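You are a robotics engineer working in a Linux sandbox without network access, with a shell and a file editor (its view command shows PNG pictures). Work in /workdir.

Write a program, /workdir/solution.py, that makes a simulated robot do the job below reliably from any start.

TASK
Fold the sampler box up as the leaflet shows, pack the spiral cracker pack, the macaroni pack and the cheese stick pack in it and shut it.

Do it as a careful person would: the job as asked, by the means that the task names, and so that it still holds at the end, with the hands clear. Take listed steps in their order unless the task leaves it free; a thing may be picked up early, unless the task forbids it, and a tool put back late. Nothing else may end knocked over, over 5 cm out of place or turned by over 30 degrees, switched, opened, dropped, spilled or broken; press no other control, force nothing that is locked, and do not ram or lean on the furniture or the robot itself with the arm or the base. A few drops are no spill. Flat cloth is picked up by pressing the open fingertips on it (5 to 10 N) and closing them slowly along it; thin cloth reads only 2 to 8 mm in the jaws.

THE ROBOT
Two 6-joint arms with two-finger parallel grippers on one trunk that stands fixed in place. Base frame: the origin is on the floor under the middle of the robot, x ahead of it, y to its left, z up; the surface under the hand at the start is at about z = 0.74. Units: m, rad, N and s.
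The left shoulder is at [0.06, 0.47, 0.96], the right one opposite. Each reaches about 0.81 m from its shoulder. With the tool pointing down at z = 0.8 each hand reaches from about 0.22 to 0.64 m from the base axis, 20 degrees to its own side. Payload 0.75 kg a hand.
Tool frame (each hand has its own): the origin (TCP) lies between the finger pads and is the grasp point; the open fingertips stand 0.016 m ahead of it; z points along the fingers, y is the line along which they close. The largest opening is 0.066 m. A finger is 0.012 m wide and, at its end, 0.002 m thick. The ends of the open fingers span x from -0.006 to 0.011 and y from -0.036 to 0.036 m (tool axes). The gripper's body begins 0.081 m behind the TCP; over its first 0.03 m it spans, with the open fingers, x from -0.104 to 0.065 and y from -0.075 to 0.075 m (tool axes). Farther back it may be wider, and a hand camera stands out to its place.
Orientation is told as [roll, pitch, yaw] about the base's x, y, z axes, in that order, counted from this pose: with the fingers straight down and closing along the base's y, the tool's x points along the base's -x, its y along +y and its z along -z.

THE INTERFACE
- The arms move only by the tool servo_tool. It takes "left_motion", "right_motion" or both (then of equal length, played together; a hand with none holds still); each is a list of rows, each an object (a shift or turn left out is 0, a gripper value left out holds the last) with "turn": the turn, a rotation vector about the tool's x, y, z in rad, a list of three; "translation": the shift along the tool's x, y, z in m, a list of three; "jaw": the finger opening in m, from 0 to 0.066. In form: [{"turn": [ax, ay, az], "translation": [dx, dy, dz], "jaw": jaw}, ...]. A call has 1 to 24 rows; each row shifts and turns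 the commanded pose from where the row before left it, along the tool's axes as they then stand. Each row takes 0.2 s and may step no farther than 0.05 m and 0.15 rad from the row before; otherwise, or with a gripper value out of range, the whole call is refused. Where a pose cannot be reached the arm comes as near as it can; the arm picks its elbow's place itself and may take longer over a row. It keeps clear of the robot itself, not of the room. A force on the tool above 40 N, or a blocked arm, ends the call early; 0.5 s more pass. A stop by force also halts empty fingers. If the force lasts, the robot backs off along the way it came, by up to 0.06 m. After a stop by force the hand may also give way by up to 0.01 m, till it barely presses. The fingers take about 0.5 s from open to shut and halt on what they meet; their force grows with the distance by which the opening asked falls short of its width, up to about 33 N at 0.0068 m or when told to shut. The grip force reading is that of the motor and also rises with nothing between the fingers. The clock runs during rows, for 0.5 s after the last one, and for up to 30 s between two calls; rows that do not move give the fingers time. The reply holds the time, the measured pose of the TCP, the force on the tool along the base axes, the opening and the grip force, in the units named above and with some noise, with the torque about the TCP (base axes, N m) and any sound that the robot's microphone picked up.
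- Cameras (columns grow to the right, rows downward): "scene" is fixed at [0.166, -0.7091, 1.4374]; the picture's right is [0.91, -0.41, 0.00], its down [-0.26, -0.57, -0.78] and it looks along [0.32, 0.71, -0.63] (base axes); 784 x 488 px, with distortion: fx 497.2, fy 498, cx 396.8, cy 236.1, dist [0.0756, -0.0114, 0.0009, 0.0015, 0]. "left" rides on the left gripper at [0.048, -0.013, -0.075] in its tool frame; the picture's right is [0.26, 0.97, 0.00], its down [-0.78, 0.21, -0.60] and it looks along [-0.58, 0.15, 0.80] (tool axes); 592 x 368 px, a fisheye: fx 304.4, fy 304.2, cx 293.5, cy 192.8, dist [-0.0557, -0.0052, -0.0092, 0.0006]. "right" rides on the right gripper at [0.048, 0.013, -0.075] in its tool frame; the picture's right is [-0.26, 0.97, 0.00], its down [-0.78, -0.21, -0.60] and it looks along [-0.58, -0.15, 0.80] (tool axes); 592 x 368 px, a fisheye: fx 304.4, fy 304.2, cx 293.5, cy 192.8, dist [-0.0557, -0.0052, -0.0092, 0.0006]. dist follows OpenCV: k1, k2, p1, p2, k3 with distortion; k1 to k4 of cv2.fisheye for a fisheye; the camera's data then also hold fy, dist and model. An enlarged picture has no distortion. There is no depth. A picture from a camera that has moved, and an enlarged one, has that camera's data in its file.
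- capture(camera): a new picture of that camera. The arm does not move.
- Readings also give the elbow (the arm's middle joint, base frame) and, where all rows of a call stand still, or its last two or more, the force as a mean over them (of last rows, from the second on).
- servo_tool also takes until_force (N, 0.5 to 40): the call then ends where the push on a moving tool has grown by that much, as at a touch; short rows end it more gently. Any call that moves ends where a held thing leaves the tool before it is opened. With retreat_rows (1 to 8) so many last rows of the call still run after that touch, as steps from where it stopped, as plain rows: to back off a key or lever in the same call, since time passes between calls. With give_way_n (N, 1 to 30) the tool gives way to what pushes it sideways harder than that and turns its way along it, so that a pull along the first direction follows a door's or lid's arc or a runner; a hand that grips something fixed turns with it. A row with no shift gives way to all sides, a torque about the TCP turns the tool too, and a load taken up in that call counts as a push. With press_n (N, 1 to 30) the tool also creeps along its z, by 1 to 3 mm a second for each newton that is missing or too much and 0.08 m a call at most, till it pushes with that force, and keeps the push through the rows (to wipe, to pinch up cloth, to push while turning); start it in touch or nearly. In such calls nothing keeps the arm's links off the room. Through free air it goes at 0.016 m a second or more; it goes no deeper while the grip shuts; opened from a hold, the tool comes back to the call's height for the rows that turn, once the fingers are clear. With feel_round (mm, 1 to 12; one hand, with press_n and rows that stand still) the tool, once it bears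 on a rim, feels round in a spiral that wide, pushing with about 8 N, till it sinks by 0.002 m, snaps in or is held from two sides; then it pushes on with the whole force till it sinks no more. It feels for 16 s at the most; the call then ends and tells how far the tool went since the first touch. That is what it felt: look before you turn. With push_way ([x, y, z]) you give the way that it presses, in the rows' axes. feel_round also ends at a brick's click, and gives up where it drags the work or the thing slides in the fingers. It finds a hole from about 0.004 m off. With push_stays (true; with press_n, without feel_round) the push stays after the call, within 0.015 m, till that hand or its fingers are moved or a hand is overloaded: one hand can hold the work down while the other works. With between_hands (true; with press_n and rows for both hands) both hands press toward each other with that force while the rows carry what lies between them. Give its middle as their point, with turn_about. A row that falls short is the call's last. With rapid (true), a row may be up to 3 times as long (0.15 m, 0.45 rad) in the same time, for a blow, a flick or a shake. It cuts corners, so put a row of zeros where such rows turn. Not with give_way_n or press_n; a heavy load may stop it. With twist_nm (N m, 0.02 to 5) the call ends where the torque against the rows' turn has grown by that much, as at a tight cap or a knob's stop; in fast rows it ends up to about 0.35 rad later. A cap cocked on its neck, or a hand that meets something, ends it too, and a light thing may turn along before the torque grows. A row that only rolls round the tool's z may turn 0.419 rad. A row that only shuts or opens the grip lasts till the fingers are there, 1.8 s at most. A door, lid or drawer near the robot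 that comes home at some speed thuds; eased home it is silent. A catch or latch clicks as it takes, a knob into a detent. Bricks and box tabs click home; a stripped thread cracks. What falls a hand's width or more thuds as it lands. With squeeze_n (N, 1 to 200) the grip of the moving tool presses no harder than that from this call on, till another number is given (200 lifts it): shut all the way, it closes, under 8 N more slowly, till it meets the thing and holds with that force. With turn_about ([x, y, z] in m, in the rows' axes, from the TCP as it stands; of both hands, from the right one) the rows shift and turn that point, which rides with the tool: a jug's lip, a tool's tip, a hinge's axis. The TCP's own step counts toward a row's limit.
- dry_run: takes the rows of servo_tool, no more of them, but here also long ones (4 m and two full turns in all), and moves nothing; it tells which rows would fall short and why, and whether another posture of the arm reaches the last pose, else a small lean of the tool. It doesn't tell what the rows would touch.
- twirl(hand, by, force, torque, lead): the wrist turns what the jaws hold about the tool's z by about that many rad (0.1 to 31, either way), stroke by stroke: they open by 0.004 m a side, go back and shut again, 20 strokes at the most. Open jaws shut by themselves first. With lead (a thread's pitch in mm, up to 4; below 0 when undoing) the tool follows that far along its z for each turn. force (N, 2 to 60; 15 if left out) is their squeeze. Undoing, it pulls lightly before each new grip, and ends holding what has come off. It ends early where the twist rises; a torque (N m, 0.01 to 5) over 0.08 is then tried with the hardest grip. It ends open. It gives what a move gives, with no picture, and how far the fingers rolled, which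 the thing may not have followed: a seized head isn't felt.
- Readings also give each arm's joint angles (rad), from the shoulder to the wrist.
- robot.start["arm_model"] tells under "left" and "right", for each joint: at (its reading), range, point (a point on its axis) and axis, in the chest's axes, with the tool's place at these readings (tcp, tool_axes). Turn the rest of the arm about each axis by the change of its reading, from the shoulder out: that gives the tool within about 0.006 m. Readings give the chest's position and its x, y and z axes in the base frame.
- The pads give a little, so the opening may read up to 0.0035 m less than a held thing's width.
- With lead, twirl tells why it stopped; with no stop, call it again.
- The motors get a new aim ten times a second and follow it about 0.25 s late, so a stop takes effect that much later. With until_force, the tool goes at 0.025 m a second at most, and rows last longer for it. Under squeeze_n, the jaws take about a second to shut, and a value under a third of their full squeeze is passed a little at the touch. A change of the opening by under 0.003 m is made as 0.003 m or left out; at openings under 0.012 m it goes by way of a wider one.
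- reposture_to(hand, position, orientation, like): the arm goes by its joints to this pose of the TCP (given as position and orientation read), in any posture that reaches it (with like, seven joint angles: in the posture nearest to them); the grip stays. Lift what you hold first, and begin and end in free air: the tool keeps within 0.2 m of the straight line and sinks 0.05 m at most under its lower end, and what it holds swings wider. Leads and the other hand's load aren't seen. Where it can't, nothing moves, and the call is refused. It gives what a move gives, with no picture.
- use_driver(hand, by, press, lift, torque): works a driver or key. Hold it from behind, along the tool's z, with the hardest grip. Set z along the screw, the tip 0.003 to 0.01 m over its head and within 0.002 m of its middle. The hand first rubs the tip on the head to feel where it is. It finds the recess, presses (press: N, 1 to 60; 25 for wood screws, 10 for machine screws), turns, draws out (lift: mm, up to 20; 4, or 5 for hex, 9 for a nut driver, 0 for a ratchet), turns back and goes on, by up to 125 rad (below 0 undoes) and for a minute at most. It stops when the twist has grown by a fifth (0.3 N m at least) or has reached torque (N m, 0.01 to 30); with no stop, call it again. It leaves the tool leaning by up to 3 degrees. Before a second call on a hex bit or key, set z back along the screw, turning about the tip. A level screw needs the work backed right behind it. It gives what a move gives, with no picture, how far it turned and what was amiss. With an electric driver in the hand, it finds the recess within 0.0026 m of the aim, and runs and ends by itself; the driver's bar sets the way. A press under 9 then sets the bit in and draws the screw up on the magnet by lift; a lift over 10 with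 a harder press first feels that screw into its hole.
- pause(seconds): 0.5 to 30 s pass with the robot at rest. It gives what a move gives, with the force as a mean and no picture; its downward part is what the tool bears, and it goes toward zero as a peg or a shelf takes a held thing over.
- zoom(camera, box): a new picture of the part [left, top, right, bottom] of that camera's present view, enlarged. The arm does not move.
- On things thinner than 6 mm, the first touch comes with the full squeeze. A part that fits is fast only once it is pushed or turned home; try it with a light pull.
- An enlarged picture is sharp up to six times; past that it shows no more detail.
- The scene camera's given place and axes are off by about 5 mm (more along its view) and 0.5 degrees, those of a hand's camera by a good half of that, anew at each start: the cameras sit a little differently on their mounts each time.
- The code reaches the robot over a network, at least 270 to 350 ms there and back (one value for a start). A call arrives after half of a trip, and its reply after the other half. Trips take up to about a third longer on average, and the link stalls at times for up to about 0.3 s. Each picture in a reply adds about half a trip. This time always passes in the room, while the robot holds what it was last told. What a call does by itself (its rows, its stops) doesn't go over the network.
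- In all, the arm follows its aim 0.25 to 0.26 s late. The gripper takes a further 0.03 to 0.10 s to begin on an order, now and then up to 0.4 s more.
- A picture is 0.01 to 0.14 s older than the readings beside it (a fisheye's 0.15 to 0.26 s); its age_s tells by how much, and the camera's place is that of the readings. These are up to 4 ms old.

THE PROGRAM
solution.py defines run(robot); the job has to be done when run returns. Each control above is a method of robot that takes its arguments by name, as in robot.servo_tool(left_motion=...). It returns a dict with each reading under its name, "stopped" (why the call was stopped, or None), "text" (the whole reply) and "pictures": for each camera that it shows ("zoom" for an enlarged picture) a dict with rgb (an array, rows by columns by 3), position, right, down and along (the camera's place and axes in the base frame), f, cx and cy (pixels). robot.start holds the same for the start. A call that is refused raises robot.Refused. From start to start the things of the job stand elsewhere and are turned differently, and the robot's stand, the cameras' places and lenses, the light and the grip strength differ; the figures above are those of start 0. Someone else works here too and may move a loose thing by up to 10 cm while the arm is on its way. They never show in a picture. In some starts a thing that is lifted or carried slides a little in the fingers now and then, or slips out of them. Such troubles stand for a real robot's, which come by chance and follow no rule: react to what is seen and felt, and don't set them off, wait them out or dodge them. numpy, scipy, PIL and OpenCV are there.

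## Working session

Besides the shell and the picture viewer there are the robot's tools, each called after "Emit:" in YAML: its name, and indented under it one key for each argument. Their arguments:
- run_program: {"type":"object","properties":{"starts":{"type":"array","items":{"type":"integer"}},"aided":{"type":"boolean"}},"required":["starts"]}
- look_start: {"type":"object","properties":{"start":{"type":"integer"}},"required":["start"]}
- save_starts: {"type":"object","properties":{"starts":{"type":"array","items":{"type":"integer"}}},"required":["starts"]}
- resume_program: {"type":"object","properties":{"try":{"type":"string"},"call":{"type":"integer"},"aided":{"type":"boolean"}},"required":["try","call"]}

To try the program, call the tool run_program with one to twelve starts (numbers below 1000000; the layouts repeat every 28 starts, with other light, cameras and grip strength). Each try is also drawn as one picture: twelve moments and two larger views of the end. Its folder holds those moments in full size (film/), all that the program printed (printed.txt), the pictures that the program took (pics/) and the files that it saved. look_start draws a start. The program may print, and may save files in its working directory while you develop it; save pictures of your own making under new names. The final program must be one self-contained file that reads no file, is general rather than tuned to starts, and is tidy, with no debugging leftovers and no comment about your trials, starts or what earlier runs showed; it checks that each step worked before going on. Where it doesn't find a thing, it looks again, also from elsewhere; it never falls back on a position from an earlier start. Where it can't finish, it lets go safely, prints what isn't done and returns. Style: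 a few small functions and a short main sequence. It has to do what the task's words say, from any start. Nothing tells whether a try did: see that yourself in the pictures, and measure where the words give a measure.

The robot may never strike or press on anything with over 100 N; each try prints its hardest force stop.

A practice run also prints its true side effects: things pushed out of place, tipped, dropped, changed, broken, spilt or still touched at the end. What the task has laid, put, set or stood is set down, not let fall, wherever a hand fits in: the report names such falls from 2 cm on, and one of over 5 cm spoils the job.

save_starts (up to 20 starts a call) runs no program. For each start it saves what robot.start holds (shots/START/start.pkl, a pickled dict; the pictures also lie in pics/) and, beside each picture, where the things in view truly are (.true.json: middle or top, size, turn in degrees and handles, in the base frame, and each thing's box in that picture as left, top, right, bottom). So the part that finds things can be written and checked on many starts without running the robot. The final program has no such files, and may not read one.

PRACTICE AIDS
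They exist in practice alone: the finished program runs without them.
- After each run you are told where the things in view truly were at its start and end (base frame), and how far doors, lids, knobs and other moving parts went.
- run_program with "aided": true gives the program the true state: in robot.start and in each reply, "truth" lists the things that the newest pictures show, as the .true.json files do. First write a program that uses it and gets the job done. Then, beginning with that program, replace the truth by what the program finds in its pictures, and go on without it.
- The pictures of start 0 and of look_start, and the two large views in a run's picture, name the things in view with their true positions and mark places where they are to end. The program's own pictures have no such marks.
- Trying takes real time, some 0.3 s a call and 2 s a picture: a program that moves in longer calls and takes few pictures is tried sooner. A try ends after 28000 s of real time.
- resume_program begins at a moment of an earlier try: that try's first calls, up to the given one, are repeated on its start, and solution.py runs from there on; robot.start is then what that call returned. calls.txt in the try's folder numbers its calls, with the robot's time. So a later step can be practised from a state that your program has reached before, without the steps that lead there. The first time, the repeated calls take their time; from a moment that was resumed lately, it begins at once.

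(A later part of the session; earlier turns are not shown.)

```bash
cd /workdir && cat src/5_steps.py
```

```text
# ---------------------------------------------------------------------------------------------- the packs

def choose_grip(arm, source, goals, sideways):
    """The most upright grip on a pack that is in easy reach where it lies and at a goal, and that goal."""
    leans = grid(sideways, (0, 10, -10, 20, -20, 30, -30)).reshape(-1, 2)
    for u, v in sorted(leans, key=lambda angles: 3 * abs(angles[0]) + abs(angles[1])):
        for y in (U, -U):
            grip = rigid(Z * (12 + 0.3 * abs(u)) / 1000, axes(lean(u, v), y))
            fits = lambda T: all(arm.at_ease(moved(T @ grip, z), 0.02) is not None for z in (0, 70))
            if fits(source):
                for goal in (goal @ rigid(np.zeros(3), spin(turn)) for goal in goals for turn in (0, 180)):
                    if fits(goal):
                        return grip, goal
    return None


def still_there(arm, name, slack):
    """Look at a pack anew and tell whether it lies about where it was last seen."""
    rig, last = arm.rig, arm.rig.packs[name]
    seen = fit_pack(rig, View(rig, arm), name)
    if seen is None:
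        find_pack(rig, name)
        return False
    rig.packs[name] = seen @ rigid(np.zeros(3), spin(180 * (seen[:3, 0] @ last[:3, 0] < 0)))
    return norm(gap(rig.packs[name], last) * np.repeat((1, 0.1), 3)) < slack


def pick_up(rig, name, goals, sideways):
    """Grip a pack.  Returns the arm and its poses at the pack and at one of the goals, or None if out of reach."""
    for _ in range(6):
        arm = rig.left if rig.packs[name][1, 3] > 0 else rig.right
        lift(arm)
        park(arm.other)
        choice = choose_grip(arm, rig.packs[name], goals, sideways)
        if choice is None:
            return None
        grip, goal = choice
        at_pack = lambda: rig.packs[name] @ grip
        arm.travel(moved(at_pack(), 70), 50 if norm(gap(at_pack(), rig.box)[:2]) < 0.085 else 66)
        if still_there(arm, name, 0.025):
            arm.go([moved(at_pack(), 28)])
            arm.settle()
            if still_there(arm, name, 0.009):
                arm.go([at_pack()])
                close_on(arm, [(at_pack(), 0)] * 6, 15, name, (20, 42))
                return arm, at_pack(), goal @ grip
    raise Trouble(f'the {name} keeps moving')


def set_down(arm, T):
    """Lower the held pack to T and open the fingers a little."""
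    arm.go([moved(T, 15), T, T])
    arm.go([(T, arm.width + 5)] * 3)
    arm.load = None


def carry(arm, name, source, goal, into_box=False):
    """Take the held pack from source to goal and set it down; if that fails, put it back.  Returns where it went."""
    rig, box, pack = arm.rig, arm.rig.box, arm.rig.packs.pop(name)
    arm.load = apply(inv(source) @ pack, PACK_POINTS)
    try:
        arm.go([moved(source, 75)])
        require(arm.width > 20, f'the {name} slipped out of the fingers')
        arm.travel(moved(goal, 80))
        if into_box:
            locate(arm)
            goal = rig.box @ inv(box) @ goal
        arm.go([moved(goal, 55)])
        arm.settle()
        require(arm.width > 20, f'the {name} slipped out of the fingers')
        set_down(arm, moved(goal, 1))
        pack = goal @ inv(source) @ pack
    except Trouble:
        if arm.width > 20:
            lift(arm)
            arm.travel(moved(source, 75))
            set_down(arm, moved(source, 1))
        else:
            rig.dropped.add(name)
        raise
    finally:
        rig.packs[name], arm.load = pack, None
    return goal


def work_area(rig, goal):
    """Points of the table that the box sweeps on its way to goal, and that the hands need around it there."""
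    places = [*np.linspace(rig.place, goal, 8), *(goal + grid((-0.03, 0.03), (-0.02, 0.02), [0]).reshape(-1, 3))]
    return np.vstack([box_points(place, rig.angles) for place in places])[:, :2]


def slide_pack(rig, name):
    """Slide a pack that no grip reaches toward the middle of its hand's reach, under the shut fingertips."""
    top = apply(rig.packs[name], 0.027 * Z)
    arm = rig.left if top[1] > 0 else rig.right
    way = 70 * unit(vec(0.45, 0.45 * arm.side, top[2]) - top)
    for v, u, roll in grid((0, 20, -20, 35, -35), (0, -20, 20, -35, -48), (90, 0, 180, 270)).reshape(-1, 3):
        T = rigid(top - way / 10000, axes(lean(u, v), spin(roll) @ U))
        if all(arm.at_ease(S, 0.012, 46) is not None for S in (T, moved(T, 60), moved(T, 0, way))):
            arm.travel(moved(T, 60), 46)
            if still_there(arm, name, 0.009):
                arm.go([(moved(T, z), 0) for z in (60, 50, 30, 10)])
                arm.settle(2)
                arm.go([T, (T, 0, 7), (moved(T, 0, way), 0, 7 * (0.5 * unit(way) - Z))], 10)
                arm.go([arm.tip(), moved(arm.tip(), 60)])
            return
    raise Trouble(f'the {name} is out of reach')


def set_aside(rig, name, area):
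    """Move a pack to the nearest free spot that is in easy reach."""
    here = rig.packs[name]
    side = np.sign(here[1, 3])
    spots = grid(rig.edge + np.arange(0.075, 0.37, 0.015), side * np.arange(0.2, 0.62, 0.015), [TABLE]).reshape(-1, 3)
    others = [apply(T, PACK_POINTS)[:, :2] for pack, T in rig.packs.items() if pack != name]
    free = ((cdist(spots[:, :2], area).min(1) > 0.09) & (cdist(spots[:, :2], np.vstack(others)).min(1) > 0.09) &
            (rig.ends[0] + 0.075 < spots[:, 1]) & (spots[:, 1] < rig.ends[1] - 0.075) & (rig.room(spots) > 0.11) &
            (norm(spots[:, :2] - (0.06, 0.47 * side), axis=1) < 0.53) & (spots[:, 0] > 0.3))
    spots = sorted(spots[free], key=lambda spot: norm(spot - here[:3, 3]))[:12:2]
    held = pick_up(rig, name, [rigid(spot, here[:3, :3]) for spot in spots], (0, 8, -8, 16, -16, 24, -24))
    if held:
        arm, source, goal = held
        carry(arm, name, source, goal)
        arm.go([(moved(goal, 3), 60), moved(goal, 85)])
    else:
        slide_pack(rig, name)
    find_pack(rig, name)


def clear_way(rig, goal):
    """Move the packs that lie in the box's way to goal."""
    area = work_area(rig, goal)
    for _ in range(7):
        gaps = {name: cdist(apply(T, PACK_POINTS)[:, :2], area).min() for name, T in rig.packs.items()}
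        in_the_way = [name for name in sorted(gaps, key=gaps.get) if gaps[name] < 0.022 and name not in rig.packed]
        if not in_the_way:
            return
        set_aside(rig, in_the_way[0], area)
    raise Trouble('the packs stay in the way')


def push_outward(arm, T, out):
    """Tip the open hand inward and slide the pack that it stands over toward the side wall."""
    box = arm.rig.box
    upright = axes(lean(0, 18 * arm.side), U * np.sign(T[:3, 1] @ box[:3, 0]))

    def pose(u, z, tilt, jaw):
        R = rotation(np.cross(upright[:, 2], out) * radians(tilt))
        return box @ rigid((out * u + vec(0, PACK_V, z) + R @ out * jaw / 2) / 1000, R @ upright), jaw

    arm.go([pose(14, 20, 12, 44), pose(14, 21, 25, 46), pose(30, 21, 25, 46), pose(30, 21, 25, 46),
            pose(24, 30, 25, 46), pose(20, 85, 15, 46)], 12)


def is_packed(rig, name, slot):
    """Whether a pack lies in the box and leaves room for the next."""
    u, v, _ = apply(inv(rig.box) @ rig.packs[name], PACK_POINTS).T * 1000
    return np.abs(u).max() < 84 and -80 < v.min() and v.max() < 66 and (slot == 0 or min(slot * u) > 12)


def put_in(rig, name, slot):
    """Put a pack in the box: at its far side (slot 1), its near side (-1) or between them (0)."""
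    bring_box(rig, inset=0.05, slack=2 if rig.packed else 1.3)
    find_pack(rig, name)
    if not is_packed(rig, name, slot):
        goals = [rig.box @ rigid(vec(36 * slot, PACK_V, 3 if slot else 7) / 1000)]
        for _ in range(4):
            held = pick_up(rig, name, goals, [0])
            if held:
                break
            set_aside(rig, name, work_area(rig, rig.place))
        require(held, f'the {name} is out of reach')
        arm, source, goal = held
        on_edge = arm.width < 32  # it needs no push, and a push would topple it
        T = carry(arm, name, source, moved(goal, 0, 8 * slot * on_edge * rig.box[:3, 0]), into_box=True)
        if slot and not on_edge:
            push_outward(arm, T, slot * U)
        else:
            arm.go([moved(T, 25), moved(T, 80)], 12)
        inspect(arm)
        find_pack(rig, name)
    require(is_packed(rig, name, slot), f'the {name} does not lie in the box')
    rig.packed.add(name)


# ---------------------------------------------------------------------------------------------- the box

def find_packs(rig):
    for name in LABELS:
        if name not in rig.packs:
            find_pack(rig, name)


def fold_side(rig, end):
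    name, out = f'{end} side', OUTWARD[end]
    make_room(rig, end, 0)
    hold(rig.right, -50, 20, 38)
    crease = Crease(rig.left, name, (86.5 * out, 45), out * U, 51.5, -U, 8.5)
    crease.stand_up()
    ears = {f'{end} front ear': -42, f'{end} back ear': -42}
    rig.expect({name: 94, **ears})
    rig.left.go([crease.pushing(t, 4) for t in np.linspace(105, 156, 6)])
    for force in (13, 16, 19, 22):
        rig.left.go([crease.pushing(156, force)] * 5)
        if crease.felt_angle() > 154:
            break
    rig.pause(6)
    crease.ease_back(156)
    check(rig.left, name, 94, (-10 * out, 50, 230), (50 * out, 10, 0))
    rig.expect(ears, 1)


def fold_ear(rig, end, wall):
    """Take an ear in the jaws and turn it about its crease."""
    name, out, way = f'{end} {wall} ear', OUTWARD[end], 1 if wall == 'front' else -1
    arm = rig.left if wall == 'front' else rig.right
    bring_box(rig, *((0.372, 0.393) if end == 'far' else (0.378, 0.41)), toward=0.5 * way)
    hold(arm.other, -150 * way, 15)

    def at(angle, z=0):
        point = panel_point(name, {f'{end} side': 91, name: angle}, 118 * out, 120 * way, 1.5)
        return rig.pose(point + z * Z, lean(-6 * (end == 'far'), 7 * way), spin(angle * out * way) @ U * out * way)

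    start = np.clip(rig.angles[name], -12, 90)
    arm.travel(at(start, 50), 62 if start < 45 else 30)
    locate(arm)
    arm.go([at(start)])
    rig.expect({name: 93})
    rig.expect({f'{end} side': 92.5}, 1)
    close_on(arm, [(at(start), 0)] * 4, 20, name)
    arm.go([at(angle) for angle in np.linspace(start, 159, int(160 - start) // 6 + 1)])
    rig.pause(6)
    require(arm.width > 1, f'the {name} slipped out of the fingers')
    arm.go([at(angle) for angle in np.linspace(159, 96, 11)] + [(at(96), 20)] * 3 + [at(96, 45)])
    check(arm, name, 93, (-80 * out, 20 * way, 190), (50 * out, 60 * way, 20))


def inner_point(front, bend, inset, z):
    """A point of the inner wall, with the front wall at one angle and the two creases above it bent by another."""
    top = max(bend / 7, bend - 120)
    return panel_point('inner wall', {'front wall': front, 'wall top': top, 'inner wall': bend - top},
                       0, 188.4 - inset, z)


def raise_front(rig):
    """Stand the inner wall up and raise the front wall by it."""
    arm = rig.left
    bring_box(rig, inset=0.065, toward=0.4)
    hold(rig.right, -112, 25)
    crease = Crease(arm, 'inner wall', (0, 132.5), V, 55.9, V)
    crease.stand_up((32, 37), 4.5)
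    crease.take_as_handle(lambda jaw: rig.pose(inner_point(0, 90, 16, 0), -Z, V, jaw), 20)
    at = lambda front, bend: rig.pose(inner_point(front, bend, 16, 1.5), lean(0, 90 - front - bend), V)
    rig.expect({'front wall': 50, 'inner wall': 30})
    arm.go([at(front, 90 - 0.75 * front) for front in np.linspace(0, 92, 13)])
    rig.pause(6)
    arm.go([at(front, 48.6 - 0.3 * front) for front in np.linspace(92, 54, 5)] + [(at(54, 32), 20)] * 3 +
           [moved(at(54, 32), 35)])
    check(arm, 'front wall', 52, (-150, 130, 170), (0, 80, 20))


def press_tabs_home(rig):
    """Press on the crest of the double wall while the hand that grips it works it down, till its tabs are home."""
    left, right = rig.arms
    rig.expect({'front wall': 90.5, 'wall top': 60, 'inner wall': 119}, 1.5)
    on_crest, clicks = lambda: rig.pose((-55, 74, 57), lean(-22, -25), spin(315) @ V), rig.clicks
    lift(right)
    right.travel(moved(on_crest(), 70), 0)
    locate(right)
    crest, grip = on_crest(), left.tip()
    press(right, crest, 16)
    left.go([(grip, 0)] * 5, squeeze_n=5)
    bear(right, crest, 31)
    for _ in range(6):
        clicked = rig.clicks > clicks
        for squeeze, pull in ((3, 0), (10, 12), (200, 17)):
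            left.go([(grip, 0, pull)] * 6, squeeze_n=squeeze)
        left.go([(left.tip(), jaw) for jaw in (0, 0, 15, 15)] + [(grip, 15)] * 2)
        if clicked:
            break
    right.go([right.tip(), crest @ rigid(-0.09 * Z)])
    require(rig.clicks > clicks, 'the tabs do not click home')


def roll_inner_wall(rig):
    """Roll the inner wall over the ears, squeeze the double wall and lock it with its tabs."""
    arm = rig.left
    bring_box(rig, inset=0.065, toward=0.4, slack=1.3)
    hold(rig.right, -112, 25)

    def inside(front, bend, slant, outside=None, inset=18, off=0):
        point = inner_point(front, bend, inset, -1.5 - off) + 45 * U
        jaw = (outside - point[1]) / np.cos(radians(slant)) if outside else 56
        return rig.pose(point, lean(0, slant), V, -jaw), jaw

    def outside(front, off=0):
        return rig.pose(panel_point('front wall', {'front wall': front}, 45, 124, -off), lean(0, 45), V, 66), 66

    if rig.angles['wall top'] + rig.angles['inner wall'] < 65:
        way = [inside(52, 32, 25, off=14), inside(52, 32, 25), inside(70, 48, 25), inside(85, 70, 25),
               inside(90, 90, 25, 98), inside(90, 105, 25, 90)]
    else:
        way = [outside(45, 20), outside(55), outside(75), outside(91)]
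    arm.travel(moved(way[0][0], 50), way[0][1])
    locate(arm)
    try:
        arm.go(way + [inside(90, 120, 22, 85)], 12)
        wall = rig.pose((45, 83.5, 20), lean(10, 0), V, 10)
        arm.go([inside(90, 135, 18, 84, 16), inside(90, 150, 12, 84, 14), inside(90, 165, 5, 84, 14), (wall, 12)] +
               [(wall, 0)] * 3, 5, squeeze_n=200)
        for _ in range(4):
            arm.go([(arm.tip(), 0, 3)] * 6)
            if arm.width < 10.5:
                break
        require(7 < arm.width < 14, 'the fingers do not hold the double wall')
        press_tabs_home(rig)
    except Trouble:
        rig.expect({'front wall': 50, 'inner wall': 70})
        rig.expect({'wall top': 38}, 5)
        arm.go([(arm.tip(), jaw) for jaw in (20, 35, 50, 66, 66)] + [moved(arm.tip(), 70, 15 * V)])
        raise
    park(rig.right)
    arm.go([(arm.tip(), jaw) for jaw in (20, 40, 40)] + [moved(arm.tip(), 70)], squeeze_n=200)
    rig.expect({'wall top': 90, 'inner wall': 90}, 1.5)
    rig.expect({'front wall': 89.5})


def lock_front(rig):
    """Lock the double front wall.  It stays upright only when its tabs are home."""
    if rig.angles['front wall'] < 80:
        roll_inner_wall(rig)
    check(rig.left, 'front wall', 90, (0, 20, 230), (0, 30, 0), 12)
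    rig.expect(dict.fromkeys(('front wall', 'wall top', 'inner wall', 'far front ear', 'near front ear'), 90), 0)
    rig.expect(dict.fromkeys(('far side', 'near side'), 91.5), 0)


def fold_back_and_flap(rig):
    """Raise the back wall by the flap, then lay the lid back, which folds the flap in."""
    arm = rig.right
    bring_box(rig, toward=-0.5)
    hold(rig.left, -10, 20, 66)
    crease = Crease(arm, 'flap', (0, -285.6), -V, 42.9, V)
    crease.stand_up()
    point = lambda back, flap, z: panel_point('flap', {'back wall': back, 'flap': flap}, 0, -312.5, z)
    crease.take_as_handle(lambda jaw: rig.pose(point(0, 90, 0), -Z, V, -jaw), 15)

    def at(back, flap):
        along, up = polar(back) * back / 30
        return rig.pose(point(back, flap, 1.5) + (0, -along, up), lean(0, back + flap - 90), V)

    rig.expect({'back wall': 4, 'flap': 56})
    arm.go([at(back, 90 - back) for back in np.linspace(0, 90, 18)])
    require(arm.width > 1, 'the flap slipped out of the fingers')
    arm.go([at(back, 100 - back / 0.9) for back in np.linspace(90, 0, 18)])
    rig.pause(6)
    arm.go([at(0, flap) for flap in (90, 80, 70)] + [(at(0, 70), 30)] * 3 + [moved(at(0, 70), 60, -15 * V)])
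    check(arm, 'flap', 56, (-60, -290, 220), (0, -220, 0))


def fold_wing(rig, end):
    name, out = f'{end} wing', OUTWARD[end]
    make_room(rig, end, 0.8)
    hold(rig.left, -126, 25)
    crease = Crease(rig.right, name, (82 * out, -232), out * U, 43.3, U, 5.7)
    crease.stand_up((24, 27))
    rig.expect({name: 96})
    rig.expect({'back wall': 1}, 3)
    rig.right.go([crease.pushing(t, np.interp(t, (105, 175), (3, 9))) for t in (*np.linspace(105, 175, 7), 175)])
    rig.pause(1.1)
    crease.ease_back(170)
    check(rig.right, name, 96, (-10 * out, -240, 230), (40 * out, -190, 0))


def steady_box(rig):
    """Press on the front wall, so that the box does not tip while its lid comes up."""
    hold(rig.left, 77, 35, z=55, force=16)


def raise_lid(rig):
    """Swing the lid up by its near wing, so that it stays high enough for a finger to get behind it."""
    arm = rig.right
    bring_box(rig, slack=2.5)
    steady_box(rig)

    def at(back, z=0):
        wing = folded('near wing', {'back wall': back, 'near wing': np.interp(back, (0, 30), (95, 101))})
        normal, fingers = wing[:3, 2], lean(0, 0.56 * back - 25)
        return rig.pose(apply(wing, vec(-112, -205, 1.5)) + z * Z, unit(fingers - normal * (fingers @ normal)), normal)

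    start = np.clip(rig.angles['back wall'] - 2, 2, 20)
    arm.travel(at(start, 50), 36)
    locate(arm)
    arm.go([at(start)])
    rig.expect({'back wall': 20})
    close_on(arm, [(at(start), 0)] * 4, 8, 'near wing')
    arm.go([at(back) for back in np.linspace(start, 72, 13)])
    arm.settle(2)
    rig.pause(5)
    arm.go([at(back) for back in np.linspace(72, 36, 6)] + [(at(36), 24)] * 3 + [moved(at(36), 50, 30 * V)])
    arm.go([moved(arm.tip(), 40)])
    inspect(arm, (-130, -220, 300), (0, -130, 40))
    require(rig.angles['back wall'] > 8, 'the lid falls flat again')


def behind_lid(rig, back, lid, off=0):
    """The pose of the shut fingers on the outside of the lid, near its free edge."""
    reach, slant = (np.interp(back + lid, (6, 30), ends) for ends in ((267, 252), (45, 55)))
    point = panel_point('lid', {'back wall': back, 'lid': lid}, 0, -reach, -3 - off)
    return rig.pose(point, lean(0, 0.17 * lid - slant), U)


def at_flap(rig, v, z, slant):
    return rig.pose((0, v, z), lean(0, slant), -U)


def lower_lid(rig):
    """Push the lid over from behind till its wings are in the box and its flap hangs before the other hand."""
    left, right = rig.arms
    steady_box(rig)
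    back, lid = max(6, rig.angles['back wall'] - 14), np.clip(rig.angles['lid'] - 5, 0, 45)
    start = behind_lid(rig, back, lid)
    clear = moved(start, 15, -60 * V)
    right.travel(moved(clear, 90), 0)
    rig.expect({'back wall': 89, 'lid': 92, 'flap': 88})
    right.go([clear, moved(start, 0, -35 * V), start])
    right.go([behind_lid(rig, angle, lid) for angle in np.linspace(back, 90, 12)] +
             [behind_lid(rig, 90, angle) for angle in np.linspace(lid, 50, 8)])
    left.holds = None
    left.go([left.tip(), at_flap(rig, 80, 62, 35), (at_flap(rig, 108, 64, 18), 66)])
    right.go([behind_lid(rig, 90, angle) for angle in np.linspace(50, 72, 5)])
    require(gap(right.tip(), behind_lid(rig, 90, 72))[2] < 0.025, 'the wings do not go into the box')


def tuck_flap(rig):
    """Sweep the flap in behind the front wall, and work the jaws so that its edge slides down off the fingers."""
    left, right = rig.arms
    left.settle()
    right.settle()
    stages = [(108, 64, 18, 72, 66), (83, 65, 18, 66, 66), (64, 65, 18, 66, 66), (64, 56, 20, 70, 10),
              (65, 49, 25, 74, 66), (65, 49, 30, 78, 10), (73, 57, 34, 82, 66)]  # v, z, slant, lid angle, jaw
    for start, end in zip(stages, stages[1:]):
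        way = np.linspace(start, end, 5)[1:]
        rig.play({left: left.plan([(at_flap(rig, *row[:3]), row[4], -2.5 * rig.box[:3, 1]) for row in way]),
                  right: right.plan([behind_lid(rig, 90, row[3]) for row in way])}, squeeze_n=200)
        pushed_out, held_up = (gap(arm.tip(), arm.tip(arm.aim))[axis] for arm, axis in ((left, 1), (right, 2)))
        require(pushed_out < 0.009 and held_up < 0.013, 'the flap does not go in')
    left.go([at_flap(rig, 82, 65, 34), at_flap(rig, 115, 100, 34)])


def shut_lid(rig):
    arm, slope = rig.right, lambda: 180 - rig.angles['back wall'] - rig.angles['lid']
    if slope() > 12:
        lower_lid(rig)
        tuck_flap(rig)
    else:
        arm.travel(behind_lid(rig, 90, 70), 0)
    down = behind_lid(rig, 90, 90, -0.5)
    arm.go([behind_lid(rig, 90, 85), down, down])
    require(gap(arm.tip(), down)[2] < 0.012, 'the lid does not go down')
    arm.settle()
    rig.pause(6)
    park(arm)
    rig.expect({'back wall': 89, 'lid': 92})
    inspect(rig.left, (-130, 30, 190), (0, 10, 30))
    require(slope() < 4, f'the lid stands open by {slope():.0f} degrees')


def withdraw(rig):
    """Let go of whatever the hands hold and take them clear."""
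    for arm in sorted(rig.arms, key=lambda arm: arm.holds is not None):
        here = arm.tip()
        if here[2, 3] < 0.96:
            arm.go([here] + [(here, min(66, arm.width + 20) if arm.holds is None else None)] * 4)
            arm.go([here @ rigid(-0.04 * Z)])
        park(arm)


def persist(rig, step, *arguments):
    """Try a step till it has worked, letting go and looking afresh after each failure."""
    for attempt in range(6):
        try:
            if attempt:
                withdraw(rig)
            if attempt and step is not survey:
                inspect(rig.left)
            return step(rig, *arguments)
        except Trouble:
            if attempt == 5:
                raise


STEPS = [
    ('find the blank', survey),
    ('find the packs', find_packs),
    *[(f'fold the {end} side up', fold_side, end) for end in OUTWARD],
    *[(f'fold the {end} {wall} ear in', fold_ear, end, wall) for wall in ('front', 'back') for end in OUTWARD],
    ('raise the front wall', raise_front),
    ('roll the inner wall over', lock_front),
    ('fold the back wall and the flap', fold_back_and_flap),
    *[(f'fold the {end} wing in', fold_wing, end) for end in OUTWARD],
    *[(f'put the {name} in', put_in, name, slot) for name, slot in zip(LABELS, (1, -1, 0))],
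    ('raise the lid', raise_lid),
    ('shut the lid', shut_lid),
]


def run(robot):
    rig, to_do = Rig(robot), list(STEPS)
    try:
        while to_do:
            persist(rig, *to_do[0][1:])
            del to_do[0]
        print('The box is folded, packed and shut.')
    except (Trouble, robot.Refused) as trouble:
        print(f'Stopped: {trouble}. Not done:', '; '.join(what for what, *_ in to_do))
    with suppress(Trouble, robot.Refused):
        withdraw(rig)
```

```bash
cd /workdir && cat src/3_vision.py
```

```text
# ---------------------------------------------------------------------------------------------- pictures

CARD = vec(0.27, -0.17)  # the card's chroma less the table's
WHITE = vec(0.1, 0.08)
ERROR_SPREAD = np.repeat([0.06, 0.004, 0.01, 0.003, 0.002, 0.005], [6, 3, 2, 1, 3, 3])


def chroma(rgb):
    """Log red and blue over green, which shading leaves unchanged."""
    rgb = rgb.astype(np.float32) + 1
    return np.log(rgb[..., [0, 2]] / rgb[..., 1:2])


def table_colour(rgb):
    """The table's chroma and brightness, from a picture that shows both table and card."""
    rgb = cv2.blur(rgb, (5, 5))
    rgb = rgb[(rgb[..., 1] > 70) & (rgb.max(2) < 245)]
    tints = chroma(rgb)
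    counts, reds, blues = np.histogram2d(*tints.T, bins=100, range=[[-0.4, 0.6], [-0.8, 0.2]])
    counts = cv2.GaussianBlur(counts, (0, 0), 1.5)
    pairs = counts[:-27, 17:] * np.sqrt(counts[27:, :-17])
    i, j = np.unravel_index(pairs.argmax(), pairs.shape)
    distance = norm(tints - vec(reds[i], blues[j + 17]) - 0.005, axis=1)
    return np.median(np.c_[tints, rgb[:, 1]][distance < max(0.04, distance.min() + 0.01)], 0)


def sample(image, pixels):
    flat = pixels.reshape(-1, 2).astype(np.float32)
    rows = np.resize(flat, (len(flat) // 1000 + 1, 1000, 2))
    return cv2.remap(image, rows, None, cv2.INTER_LINEAR).ravel()[:len(flat)].reshape(pixels.shape[:-1])


def shrunk(mask, pixels):
    """A mask shrunk or, for a negative number, grown by that many pixels."""
    return (cv2.erode if pixels > 0 else cv2.dilate)(mask, np.ones((2 * abs(pixels) + 1,) * 2, np.uint8))


class View:
    """A new picture from an arm's camera or, with no arm, from the scene camera."""

    def __init__(self, rig, arm=None):
        name = arm.name if arm else 'scene'
        self.lens = rig.robot.capture(camera=name)['pictures'][name]
        self.arm, self.rgb = arm, self.lens['rgb']
        self.given = rigid(self.lens['position'], np.transpose([self.lens[k] for k in ('right', 'down', 'along')]))
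        if arm:
            self.q, self.mount = arm.q, inv(arm.reading) @ self.given
        self.pose = self.camera(arm.errors if arm else np.zeros(6))
        self.blank_out(rig)
        self.paint(rig.colours[name] if name in rig.colours else table_colour(self.rgb))

    def blank_out(self, rig):
        """Mask what could pass for card or for table: a pack in the hand, the table's rim, the leaflet's drawings."""
        keep, self.trust = np.ones_like(self.rgb), np.ones(self.rgb.shape[:2], np.float32)
        if self.arm and self.arm.load is not None:
            outline = cv2.convexHull(np.int32(self.project(apply(self.arm.tip(), self.arm.load))))
            keep = shrunk(cv2.fillConvexPoly(keep, outline, (0, 0, 0)), 8)
        if rig.colours:
            cv2.fillPoly(keep, [self.strip(rig.edge - 0.007, rig.edge + 0.006, rig.ends)], (0, 0, 0))
            self.trust = cv2.fillPoly(0.15 * self.trust, [self.strip(rig.edge - 0.1, rig.leaflet[0], rig.ends)], 1)
        self.rgb = self.rgb * keep

    def strip(self, near, far, ends):
        """The outline in the picture of the table's plane between two values of x."""
        corners = vec((near, ends[0], TABLE), (near, ends[1], TABLE), (far, ends[1], TABLE), (far, ends[0], TABLE))
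        outline = np.linspace(corners, np.roll(corners, -1, 0), 130, axis=1).reshape(-1, 3)
        return np.int32(np.round(self.project(outline)))

    def camera(self, errors):
        if self.arm is None:
            return nudge(self.given, errors)
        return self.arm.forward(self.q, errors)[0] @ nudge(self.mount, errors[12:])

    def paint(self, colour):
        """Work out where the picture shows card, table and other lit things."""
        smooth, green = cv2.blur(self.rgb, (3, 3)), self.rgb[..., 1].astype(np.float32)
        tint, share = chroma(smooth) - colour[:2], CARD / (CARD @ CARD)
        along, across = tint @ share, np.abs(tint @ unit(vec(-CARD[1], CARD[0])))
        self.colour, self.tint, self.bright = colour, tint, smooth[..., 1] / colour[2]
        self.card = ((np.abs(along - 1.15) < 0.5) & (across < 0.1) & (self.bright > 0.25)).astype(np.float32)
        self.table = ((np.abs(along) < 0.3) & (across < 0.08) & (self.bright > 0.35)).astype(np.float32)
        self.white = (norm(tint - WHITE, axis=2) < 0.15) & (self.bright > 0.8)
        count, parts = cv2.connectedComponents(np.uint8(shrunk(np.maximum(self.table, self.white), 1)))
        open_table = np.bincount(parts[shrunk(self.table, 4) > 0], minlength=count) > 200
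        self.backdrop = shrunk(np.float32(open_table[parts]), -1)  # the table and the leaflet, but no label or logo
        self.votes = self.card * self.trust - self.backdrop
        self.green = cv2.GaussianBlur(green, (0, 0), 0.7)
        self.brown = cv2.GaussianBlur(((chroma(self.rgb) - colour[:2]) @ share * green).astype(np.float32), (0, 0), 0.7)

    def project(self, points, pose=None):
        pose, k = self.pose if pose is None else pose, self.lens['dist']
        x, y, z = np.moveaxis(apply(inv(pose), points), -1, 0)
        r = np.hypot(x, y) + 1e-12
        if self.lens['model'] == 'fisheye':
            angle = np.minimum(np.arctan2(r, z), 1.4)
            scale = angle * np.polyval([k[3], k[2], k[1], k[0], 1], angle ** 2) / r
            x, y = x * scale, y * scale
        else:
            x, y = x / np.maximum(z, r / 2), y / np.maximum(z, r / 2)
            r2 = x * x + y * y
            scale = np.polyval([k[4], k[1], k[0], 1], r2)
            x, y = (x * scale + 2 * k[2] * x * y + k[3] * (r2 + 2 * x * x),
                    y * scale + 2 * k[3] * x * y + k[2] * (r2 + 2 * y * y))
        return np.stack([self.lens['f'] * x + self.lens['cx'], self.lens['fy'] * y + self.lens['cy']], -1)

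    def millimetre(self, points):
        """How many pixels a millimetre takes up at each of these points."""
        return self.lens['f'] * 0.001 / norm(points - self.pose[:3, 3], axis=1, keepdims=True)

    def at(self, image, points):
        return sample(image, self.project(points))

    def shadow(self, place, angles, names):
        """Where the picture would show these panels."""
        mask = np.zeros(self.green.shape, np.uint8)
        for name in names:
            for face in (0, 3):
                pixels = self.project(apply(panel_pose(place, angles, name), RIMS[name][0] + face * Z))
                cv2.fillPoly(mask, [np.round(pixels * 16).astype(np.int32)], 1, shift=4)
        return mask.astype(np.float32)

    def contour(self, place, angles, names):
        """Those points of these panels' rims that have no card behind them, with their tangents and panels."""
        behind, points, tangents, owners = self.shadow(place, angles, PANELS), [], [], []
        for name in names:
            T, (flat, normals, clear) = panel_pose(place, angles, name), RIMS[name]
            eye = apply(inv(T), self.pose[:3, 3])
            cut_shows = ((eye - flat) * normals).sum(1, keepdims=True) > 0
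            P = apply(T, flat + Z * (1.5 + np.sign(eye[2] - 1.5) * (1.5 - 2 * cut_shows)))
            N = normals @ T[:3, :3].T * 1000
            along = np.cross(T[:3, 2] * 1000, N)
            pixels, outward, _ = self.edge_frames(P, along, N)
            free = sum(sample(behind, pixels + outward * (2 + self.millimetre(P) * d)) for d in (1.2, 3, 6)) == 0
            keep = clear & free & ((pixels > 12) & (pixels + 12 < self.green.shape[::-1])).all(1)
            points += list(P[keep])
            tangents += list(np.c_[along, N][keep])
            owners += [name] * keep.sum()
        return np.reshape(points, (-1, 3)), np.reshape(tangents, (-1, 6)), np.array(owners)

    def edge_frames(self, points, tangents, normals):
        """Edge points in the picture, with unit vectors across (outward) and along the edge."""
        pixels = self.project(points)
        along = self.project(points + tangents * 1e-3) - pixels
        along /= norm(along, axis=1)[:, None] + 1e-9
        across = along[:, ::-1] * (1, -1)
        outward = self.project(points + normals * 1e-3) - pixels
        return pixels, across * np.sign((across * outward).sum(1))[:, None], along

    def edges(self, points, directions, reach):
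        """Where card ends near each point: the pixels, their outward normals, and which were found."""
        pixels, outward, along = self.edge_frames(points, directions[:, :3], directions[:, 3:])
        offsets = np.arange(-reach - 8, reach + 8.1, 0.5)
        lines = pixels[:, None] + outward[:, None] * offsets[:, None]
        brown = sum(sample(self.brown, lines + along[:, None] * k) for k in (-1, 0, 1)) / 3
        green = sample(self.green, lines)
        share, i = brown / np.maximum(green, 30), np.arange(16, len(offsets) - 16)
        card = (np.abs(share[:, i - 6] - 1.05) < 0.4) & (np.abs(share[:, i - 12] - 1.05) < 0.4) & (green[:, i - 8] > 35)
        table = (share[:, i + 12] < 0.45) & (np.maximum(green[:, i + 12], green[:, i + 16]) > 0.62 * green[:, i - 8])
        drop = brown[:, i - 2] - brown[:, i + 2]
        score = drop * (card & table) * (1 - 0.3 * np.abs(offsets[i]) / reach)
        n, best = np.arange(len(points)), np.clip(score.argmax(1), 1, len(i) - 2)
        before, peak, after = (drop[n, best + k] for k in (-1, 0, 1))
        offset = offsets[i][best] + 0.5 * np.clip((before - after) / (2 * (before - 2 * peak + after) - 1e-6), -1, 1)
        return pixels + outward * offset[:, None], outward, score[n, best] > 0.2 * green[n, i[best] - 8] + 1


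def jacobian(function, x, step=1e-5):
    value = function(x)
    return value, np.column_stack([(function(x + e * step) - value) / step for e in np.eye(len(x))])


def robust_fit(misses, x, prior, reach, noise):
    """Least squares with outliers: the parameters, the data's information on them, and the misses that are left."""
    for turn in range(5):
        miss, J = jacobian(misses, x)
        scale = max(0.4, reach * 0.7 ** turn)
        weight = 1 / (max(scale, noise) * (1 + (miss / scale) ** 2)) ** 2
        information = J.T @ (J * weight[:, None])
        x = x - np.linalg.solve(information + np.diag(prior ** -2), J.T @ (weight * miss) + x / prior ** 2)
    return x, information, misses(x)


def best_stretch(scores, length):
    """Where the stretch of that length begins whose scores have the greatest sum."""
    return np.convolve(scores, np.ones(length), 'valid').argmax()


def measure_table(rig, views):
    """Find the table's near edge and its ends, and the foot of the leaflet that stands on it."""
    xs, ys = np.arange(0.1, 0.95, 0.002), np.arange(-0.8, 0.8, 0.004)
    cells = grid(xs, ys, [TABLE])[:, :, 0]
    table = sum(view.at(view.table, cells) for view in views)
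    near = best_stretch(np.minimum(table.sum(1), 40), 220)
    end = best_stretch(np.minimum(table[near:near + 220], 2).sum(0), 325)
    bare = np.minimum(table[near + 150:near + 200, end + 40:end + 285], 1)
    right = best_stretch(-bare[30:].sum(0), 104)
    foot = np.convolve(bare[:, right:right + 104].sum(1), np.repeat([-1, 1], 6), 'valid').argmax() + 4
    rig.edge, rig.ends = xs[near], ys[[end, end + 324]]
    rig.leaflet = xs[near + 150 + foot], *ys[end + 40 + right + np.array([0, 104])]


def rough_place(views, place, angles, reach, turns):
    """The place, within reach of a given one and at one of these turns, at which the box best covers the card."""
    size, eye, best = 0.004, views[0].pose[:3, 3], []
    steps = np.arange(-int(reach / size) - 95, int(reach / size) + 96) * size
    cells = grid(place[0] + steps, place[1] + steps, [TABLE + 0.003])[:, :, 0]
    votes = sum(view.at(view.votes, cells) for view in views)
    for yaw in place[2] + radians(turns):
        shape = np.zeros((191, 191), np.float32)
        for name in PANELS:
            rays = apply(panel_pose((*place[:2], yaw), angles, name), RIMS[name][0]) - eye
            outline = (eye + rays * (TABLE - eye[2]) / np.minimum(rays[:, 2:], -0.03))[:, :2] - place[:2]
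            cv2.fillPoly(shape, [np.round((outline[:, ::-1] / size + 95) * 16).astype(np.int32)], 1, shift=4)
        match = cv2.matchTemplate(votes, 2 * shape - shrunk(shape, -8), cv2.TM_CCORR)
        best.append((match.max(), *cells[95:-95, 95:-95].reshape(-1, 3)[match.argmax(), :2], yaw))
    return vec(*max(best)[1:])


def fit_camera(rig, view, reaches, spread=(0.02, 0.1)):
    """The camera's pose in the flat blank's frame, as its outline gives it, and that pose's weight; or None."""
    for reach in reaches:
        points, directions, _ = view.contour(rig.place, rig.angles, PANELS)
        if len(points) < 25:
            return None
        pixels, outward, found = view.edges(points, directions, reach)
        if found.sum() < 25:
            return None
        misses = lambda x: ((view.project(points, nudge(view.pose, x)) - pixels) * outward).sum(1)[found]
        step, information, left = robust_fit(misses, np.zeros(6), np.repeat(spread, 3), reach / 5, 0.4)
        view.pose = nudge(view.pose, step)
    if (np.abs(left) < 0.8).sum() < max(25, 0.6 * len(left)):
        return None
    R = np.kron(np.eye(2), rig.box[:3, :3])
    scatter = inv(information / 3 + np.diag(np.repeat(spread, 3) ** -2) / 100) + np.diag(np.repeat([4e-8, 1e-6], 3))
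    return inv(rig.box) @ view.pose, R.T @ inv(scatter) @ R


def adjust(rig, fits):
    """Find the arms' errors and the blank's place that best explain the fitted camera poses; return the misfits."""
    slots = {rig.left: np.arange(18), rig.right: np.arange(18, 36), None: np.arange(36, 42)}
    prior = np.diag(np.r_[ERROR_SPREAD, ERROR_SPREAD, [0.007] * 6, [1e3] * 3] ** -2)
    x, misfits = np.r_[rig.left.errors, rig.right.errors, np.zeros(6), rig.place], {}
    for turn in range(6):
        H, gradient = prior.copy(), prior @ x
        for view, (pose, weight) in fits.items():
            used = np.r_[slots[view.arm], 42:45]
            miss, J = jacobian(lambda y: gap(inv(lying(y[-3:])) @ view.camera(y[:-3]), pose), x[used], 1e-6)
            misfits[view] = miss @ weight @ miss
            weight = weight / (1 + misfits[view] / (20 * 10 ** max(0, 3 - turn)))
            H[np.ix_(used, used)] += J.T @ weight @ J
            gradient[used] += J.T @ weight @ miss
        x = x - np.linalg.solve(H, gradient)
    rig.left.errors, rig.right.errors, rig.place = x[:18], x[18:36], x[42:]
    for view in fits:
        view.pose = view.camera(x[slots[view.arm]])
    return misfits


def search_angles(views, place, angles, doubts):
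    """The crease angles, within their doubts, at which the box best covers the card that the views show."""
    found = dict(angles)
    for name in [name for name in CREASES if doubts[name] > 5] * 2:
        moving = [panel for panel in PANELS if name in chain(panel)]
        still = set(PANELS).difference(moving)
        votes = [view.votes * (1 - view.shadow(place, found, still)) for view in views]

        def score(option):
            shadows = [view.shadow(place, option, moving) for view in views]
            return sum(map(np.vdot, votes, shadows)) - 10 * abs(option[name] - angles[name])

        tried = range(-48 if 'ear' in name else 0, 115, 3)
        options = [{**found, name: angle} for angle in tried if abs(angle - angles[name]) < 3 * doubts[name]]
        if name == 'back wall' and doubts['lid'] > 5:
            options += [{**option, 'lid': angle, 'flap': 56} for option in options for angle in (0, 20, 45)]
        found = max(options, key=score)
    return found


def point_motions(place, angles, points, owners):
    """How points on the panels move with the box's x, y and yaw and with each crease's angle."""
    motions = [np.tile(U, (len(points), 1)), np.tile(V, (len(points), 1)), np.cross(Z, points - lying(place)[:3, 3])]
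    for name in CREASES:
        (_, point, axis, _), T = PANELS[name], panel_pose(place, angles, name)
        turned = np.cross(T[:3, :3] @ vec(*axis, 0) * 1000, points - apply(T, vec(*point, 1.5))) * radians(1)
        motions.append(turned * np.array([name in chain(owner) for owner in owners])[:, None])
    return np.stack(motions, -1)


def fit_outline(views, place, angles, names, prior):
    """Fit the place and the creases to the rims of these panels.

    Returns both, the doubts that remain on them, and the number of rim points that lie on edges.
    """
    x = np.zeros(len(prior))
    for reach in (12, 6, 3, 3):
        edges, start = [], x
        for view in views:
            points, directions, owners = view.contour(place, angles, names)
            if len(points):
                size = view.millimetre(points)
                pixels, outward, found = view.edges(points, directions, round(reach * np.median(size)) + 1)
                motions = point_motions(place, angles, points[found], owners[found])
                edges.append((view, points[found], motions, pixels[found], (outward / size)[found]))
        if sum(len(edge[1]) for edge in edges) < 15:
            return place, angles, prior, 0

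        def misses(x):
            return np.concatenate([((view.project(points + motions @ (x - start)) - pixels) * outward).sum(1)
                                   for view, points, motions, pixels, outward in edges])

        x, information, left = robust_fit(misses, start, prior, 0.7 * reach, 0.8)
        place = place + (x - start)[:3]
        angles = {name: angles[name] + turn for name, turn in zip(CREASES, (x - start)[3:])}
    doubts = np.sqrt(np.diag(inv(information + np.diag(prior ** -2))))
    return place, angles, doubts, (np.abs(left) < 1).sum()


def contradiction(views, place, angles):
    """The share of the box's visible outline that has card outside it or the backdrop inside it."""
    wrong = seen = 0
    for view in views:
        shadow = view.shadow(place, angles, PANELS)
        inside, outside = shrunk(shadow, 4) - shrunk(shadow, 9), shrunk(shadow, -9) - shrunk(shadow, -4)
        wrong += np.vdot(inside, view.backdrop) + np.vdot(outside, shrunk(view.card * view.trust, 3))
        seen += np.vdot(inside + outside, view.backdrop + view.card) / 2
    return wrong / max(seen, 1)


def fit_from(rig, views, place, spread):
    """Fit the box from a first guess at its place: a score, the place, the angles, and the doubts on both."""
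    prior = np.r_[spread, spread, 6 * spread, np.clip([rig.doubts[name] for name in CREASES], 1, 6)]
    sure = [name for name in PANELS if all(rig.doubts.get(crease, 0) <= 5 for crease in chain(name))]
    place = fit_outline(views, place, rig.angles, sure, prior)[0]
    angles = search_angles(views, place, rig.angles, rig.doubts)
    place, angles, doubts, matches = fit_outline(views, place, angles, PANELS, prior)
    wrong = contradiction(views, place, angles)
    return matches * (0.12 - wrong) if matches >= 20 else 0, place, angles, doubts


def fit_box(rig, views, guesses, spread):
    """Update the box's place and creases.  Returns the doubt that remains on the place, or None if they don't fit."""
    fits = [fit_from(rig, views, guess, spread) for guess in guesses]
    score, place, angles, doubts = max(fits, key=lambda fit: fit[0])
    if score <= 0:
        return None
    rig.place = place
    for name, doubt in zip(CREASES, doubts[3:]):
        if rig.doubts[name] > 1:
            rig.angles[name], rig.doubts[name] = angles[name], max(doubt, 1.5)
    return max(doubts[:3] * (1, 1, 0.15))


def face_templates(face, size):
    """Templates, in cells of that many millimetres, for a pack's band, the white patch on it and its two ends."""
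    u, v = np.abs(np.arange(-24, 25, size))[:, None], np.arange(-51, 52, size)
    block = lambda width, length, middle=0: (u < width / 2) & (np.abs(v - middle) < length / 2)
    share = lambda mask: mask.astype(np.float32) / mask.sum()
    width = FACES[face][0]
    band, patch, near = block(width, 48), block(33, 17, 12.5), block(width, 66)
    ends = share(block(width, 105) & ~band)
    if face != 'label':
        return 0.78 * (share(band) - share(block(width + 12, 62) & ~band)), None, ends
    return share(band & ~patch) - share(patch | near & ~band) / 2, share(patch) - share(near & ~patch) / 2, ends


def fit_face(rig, view, name, face):
    """How well the view shows a pack with that face up, and where."""
    colour, slack, brightest = LABELS[name]
    band = (norm(view.tint - colour, axis=2) < slack) & (0.12 < view.bright) & (view.bright < brightest)
    masks = np.float32([band, view.white > view.table * (view.bright < 1.15), (norm(view.tint, axis=2) > 0.8) & ~band])
    eye, height = view.pose[:3, 3], FACES[face][1] / 1000
    place = (*eye[:2], 0)
    for size, reach, turns in ((3, 300, np.arange(0, 360, 10)), (1, 60, np.arange(-9, 10, 1.5))):
        cells, best = grid(*[np.arange(-reach, reach + 1, size) / 1000] * 2, [0])[:, :, 0], []
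        templates = face_templates(face, size)
        for yaw in place[2] + radians(turns):
            points = apply(lying((*place[:2], yaw), height), cells)
            pixels = view.project(points)
            match = lambda k: cv2.filter2D(sample(masks[k], pixels), -1, templates[k], borderType=0).clip(0)
            steep = norm(points - eye, axis=2) < 1.6 * (eye[2] - TABLE - height)
            on_table = (np.abs(points[..., :2] - (rig.edge + 0.22, np.mean(rig.ends))) < (0.2, 0.605)).all(-1)
            score = (np.sqrt(match(0) * match(1 if face == 'label' else 0)) - 3 * match(2)) * (steep & on_table)
            best.append((score.max(), *points.reshape(-1, 3)[score.argmax(), :2], yaw))
        score, *place = max(best)
    return score, place


def fit_pack(rig, view, name):
    """The pose of a pack, by the band round it, or None if the view does not show it."""
    score, place = max(fit_face(rig, view, name, face) for face in (FACES if name in rig.dropped else ['label']))
    return lying(place) if score > 0.53 else None
```

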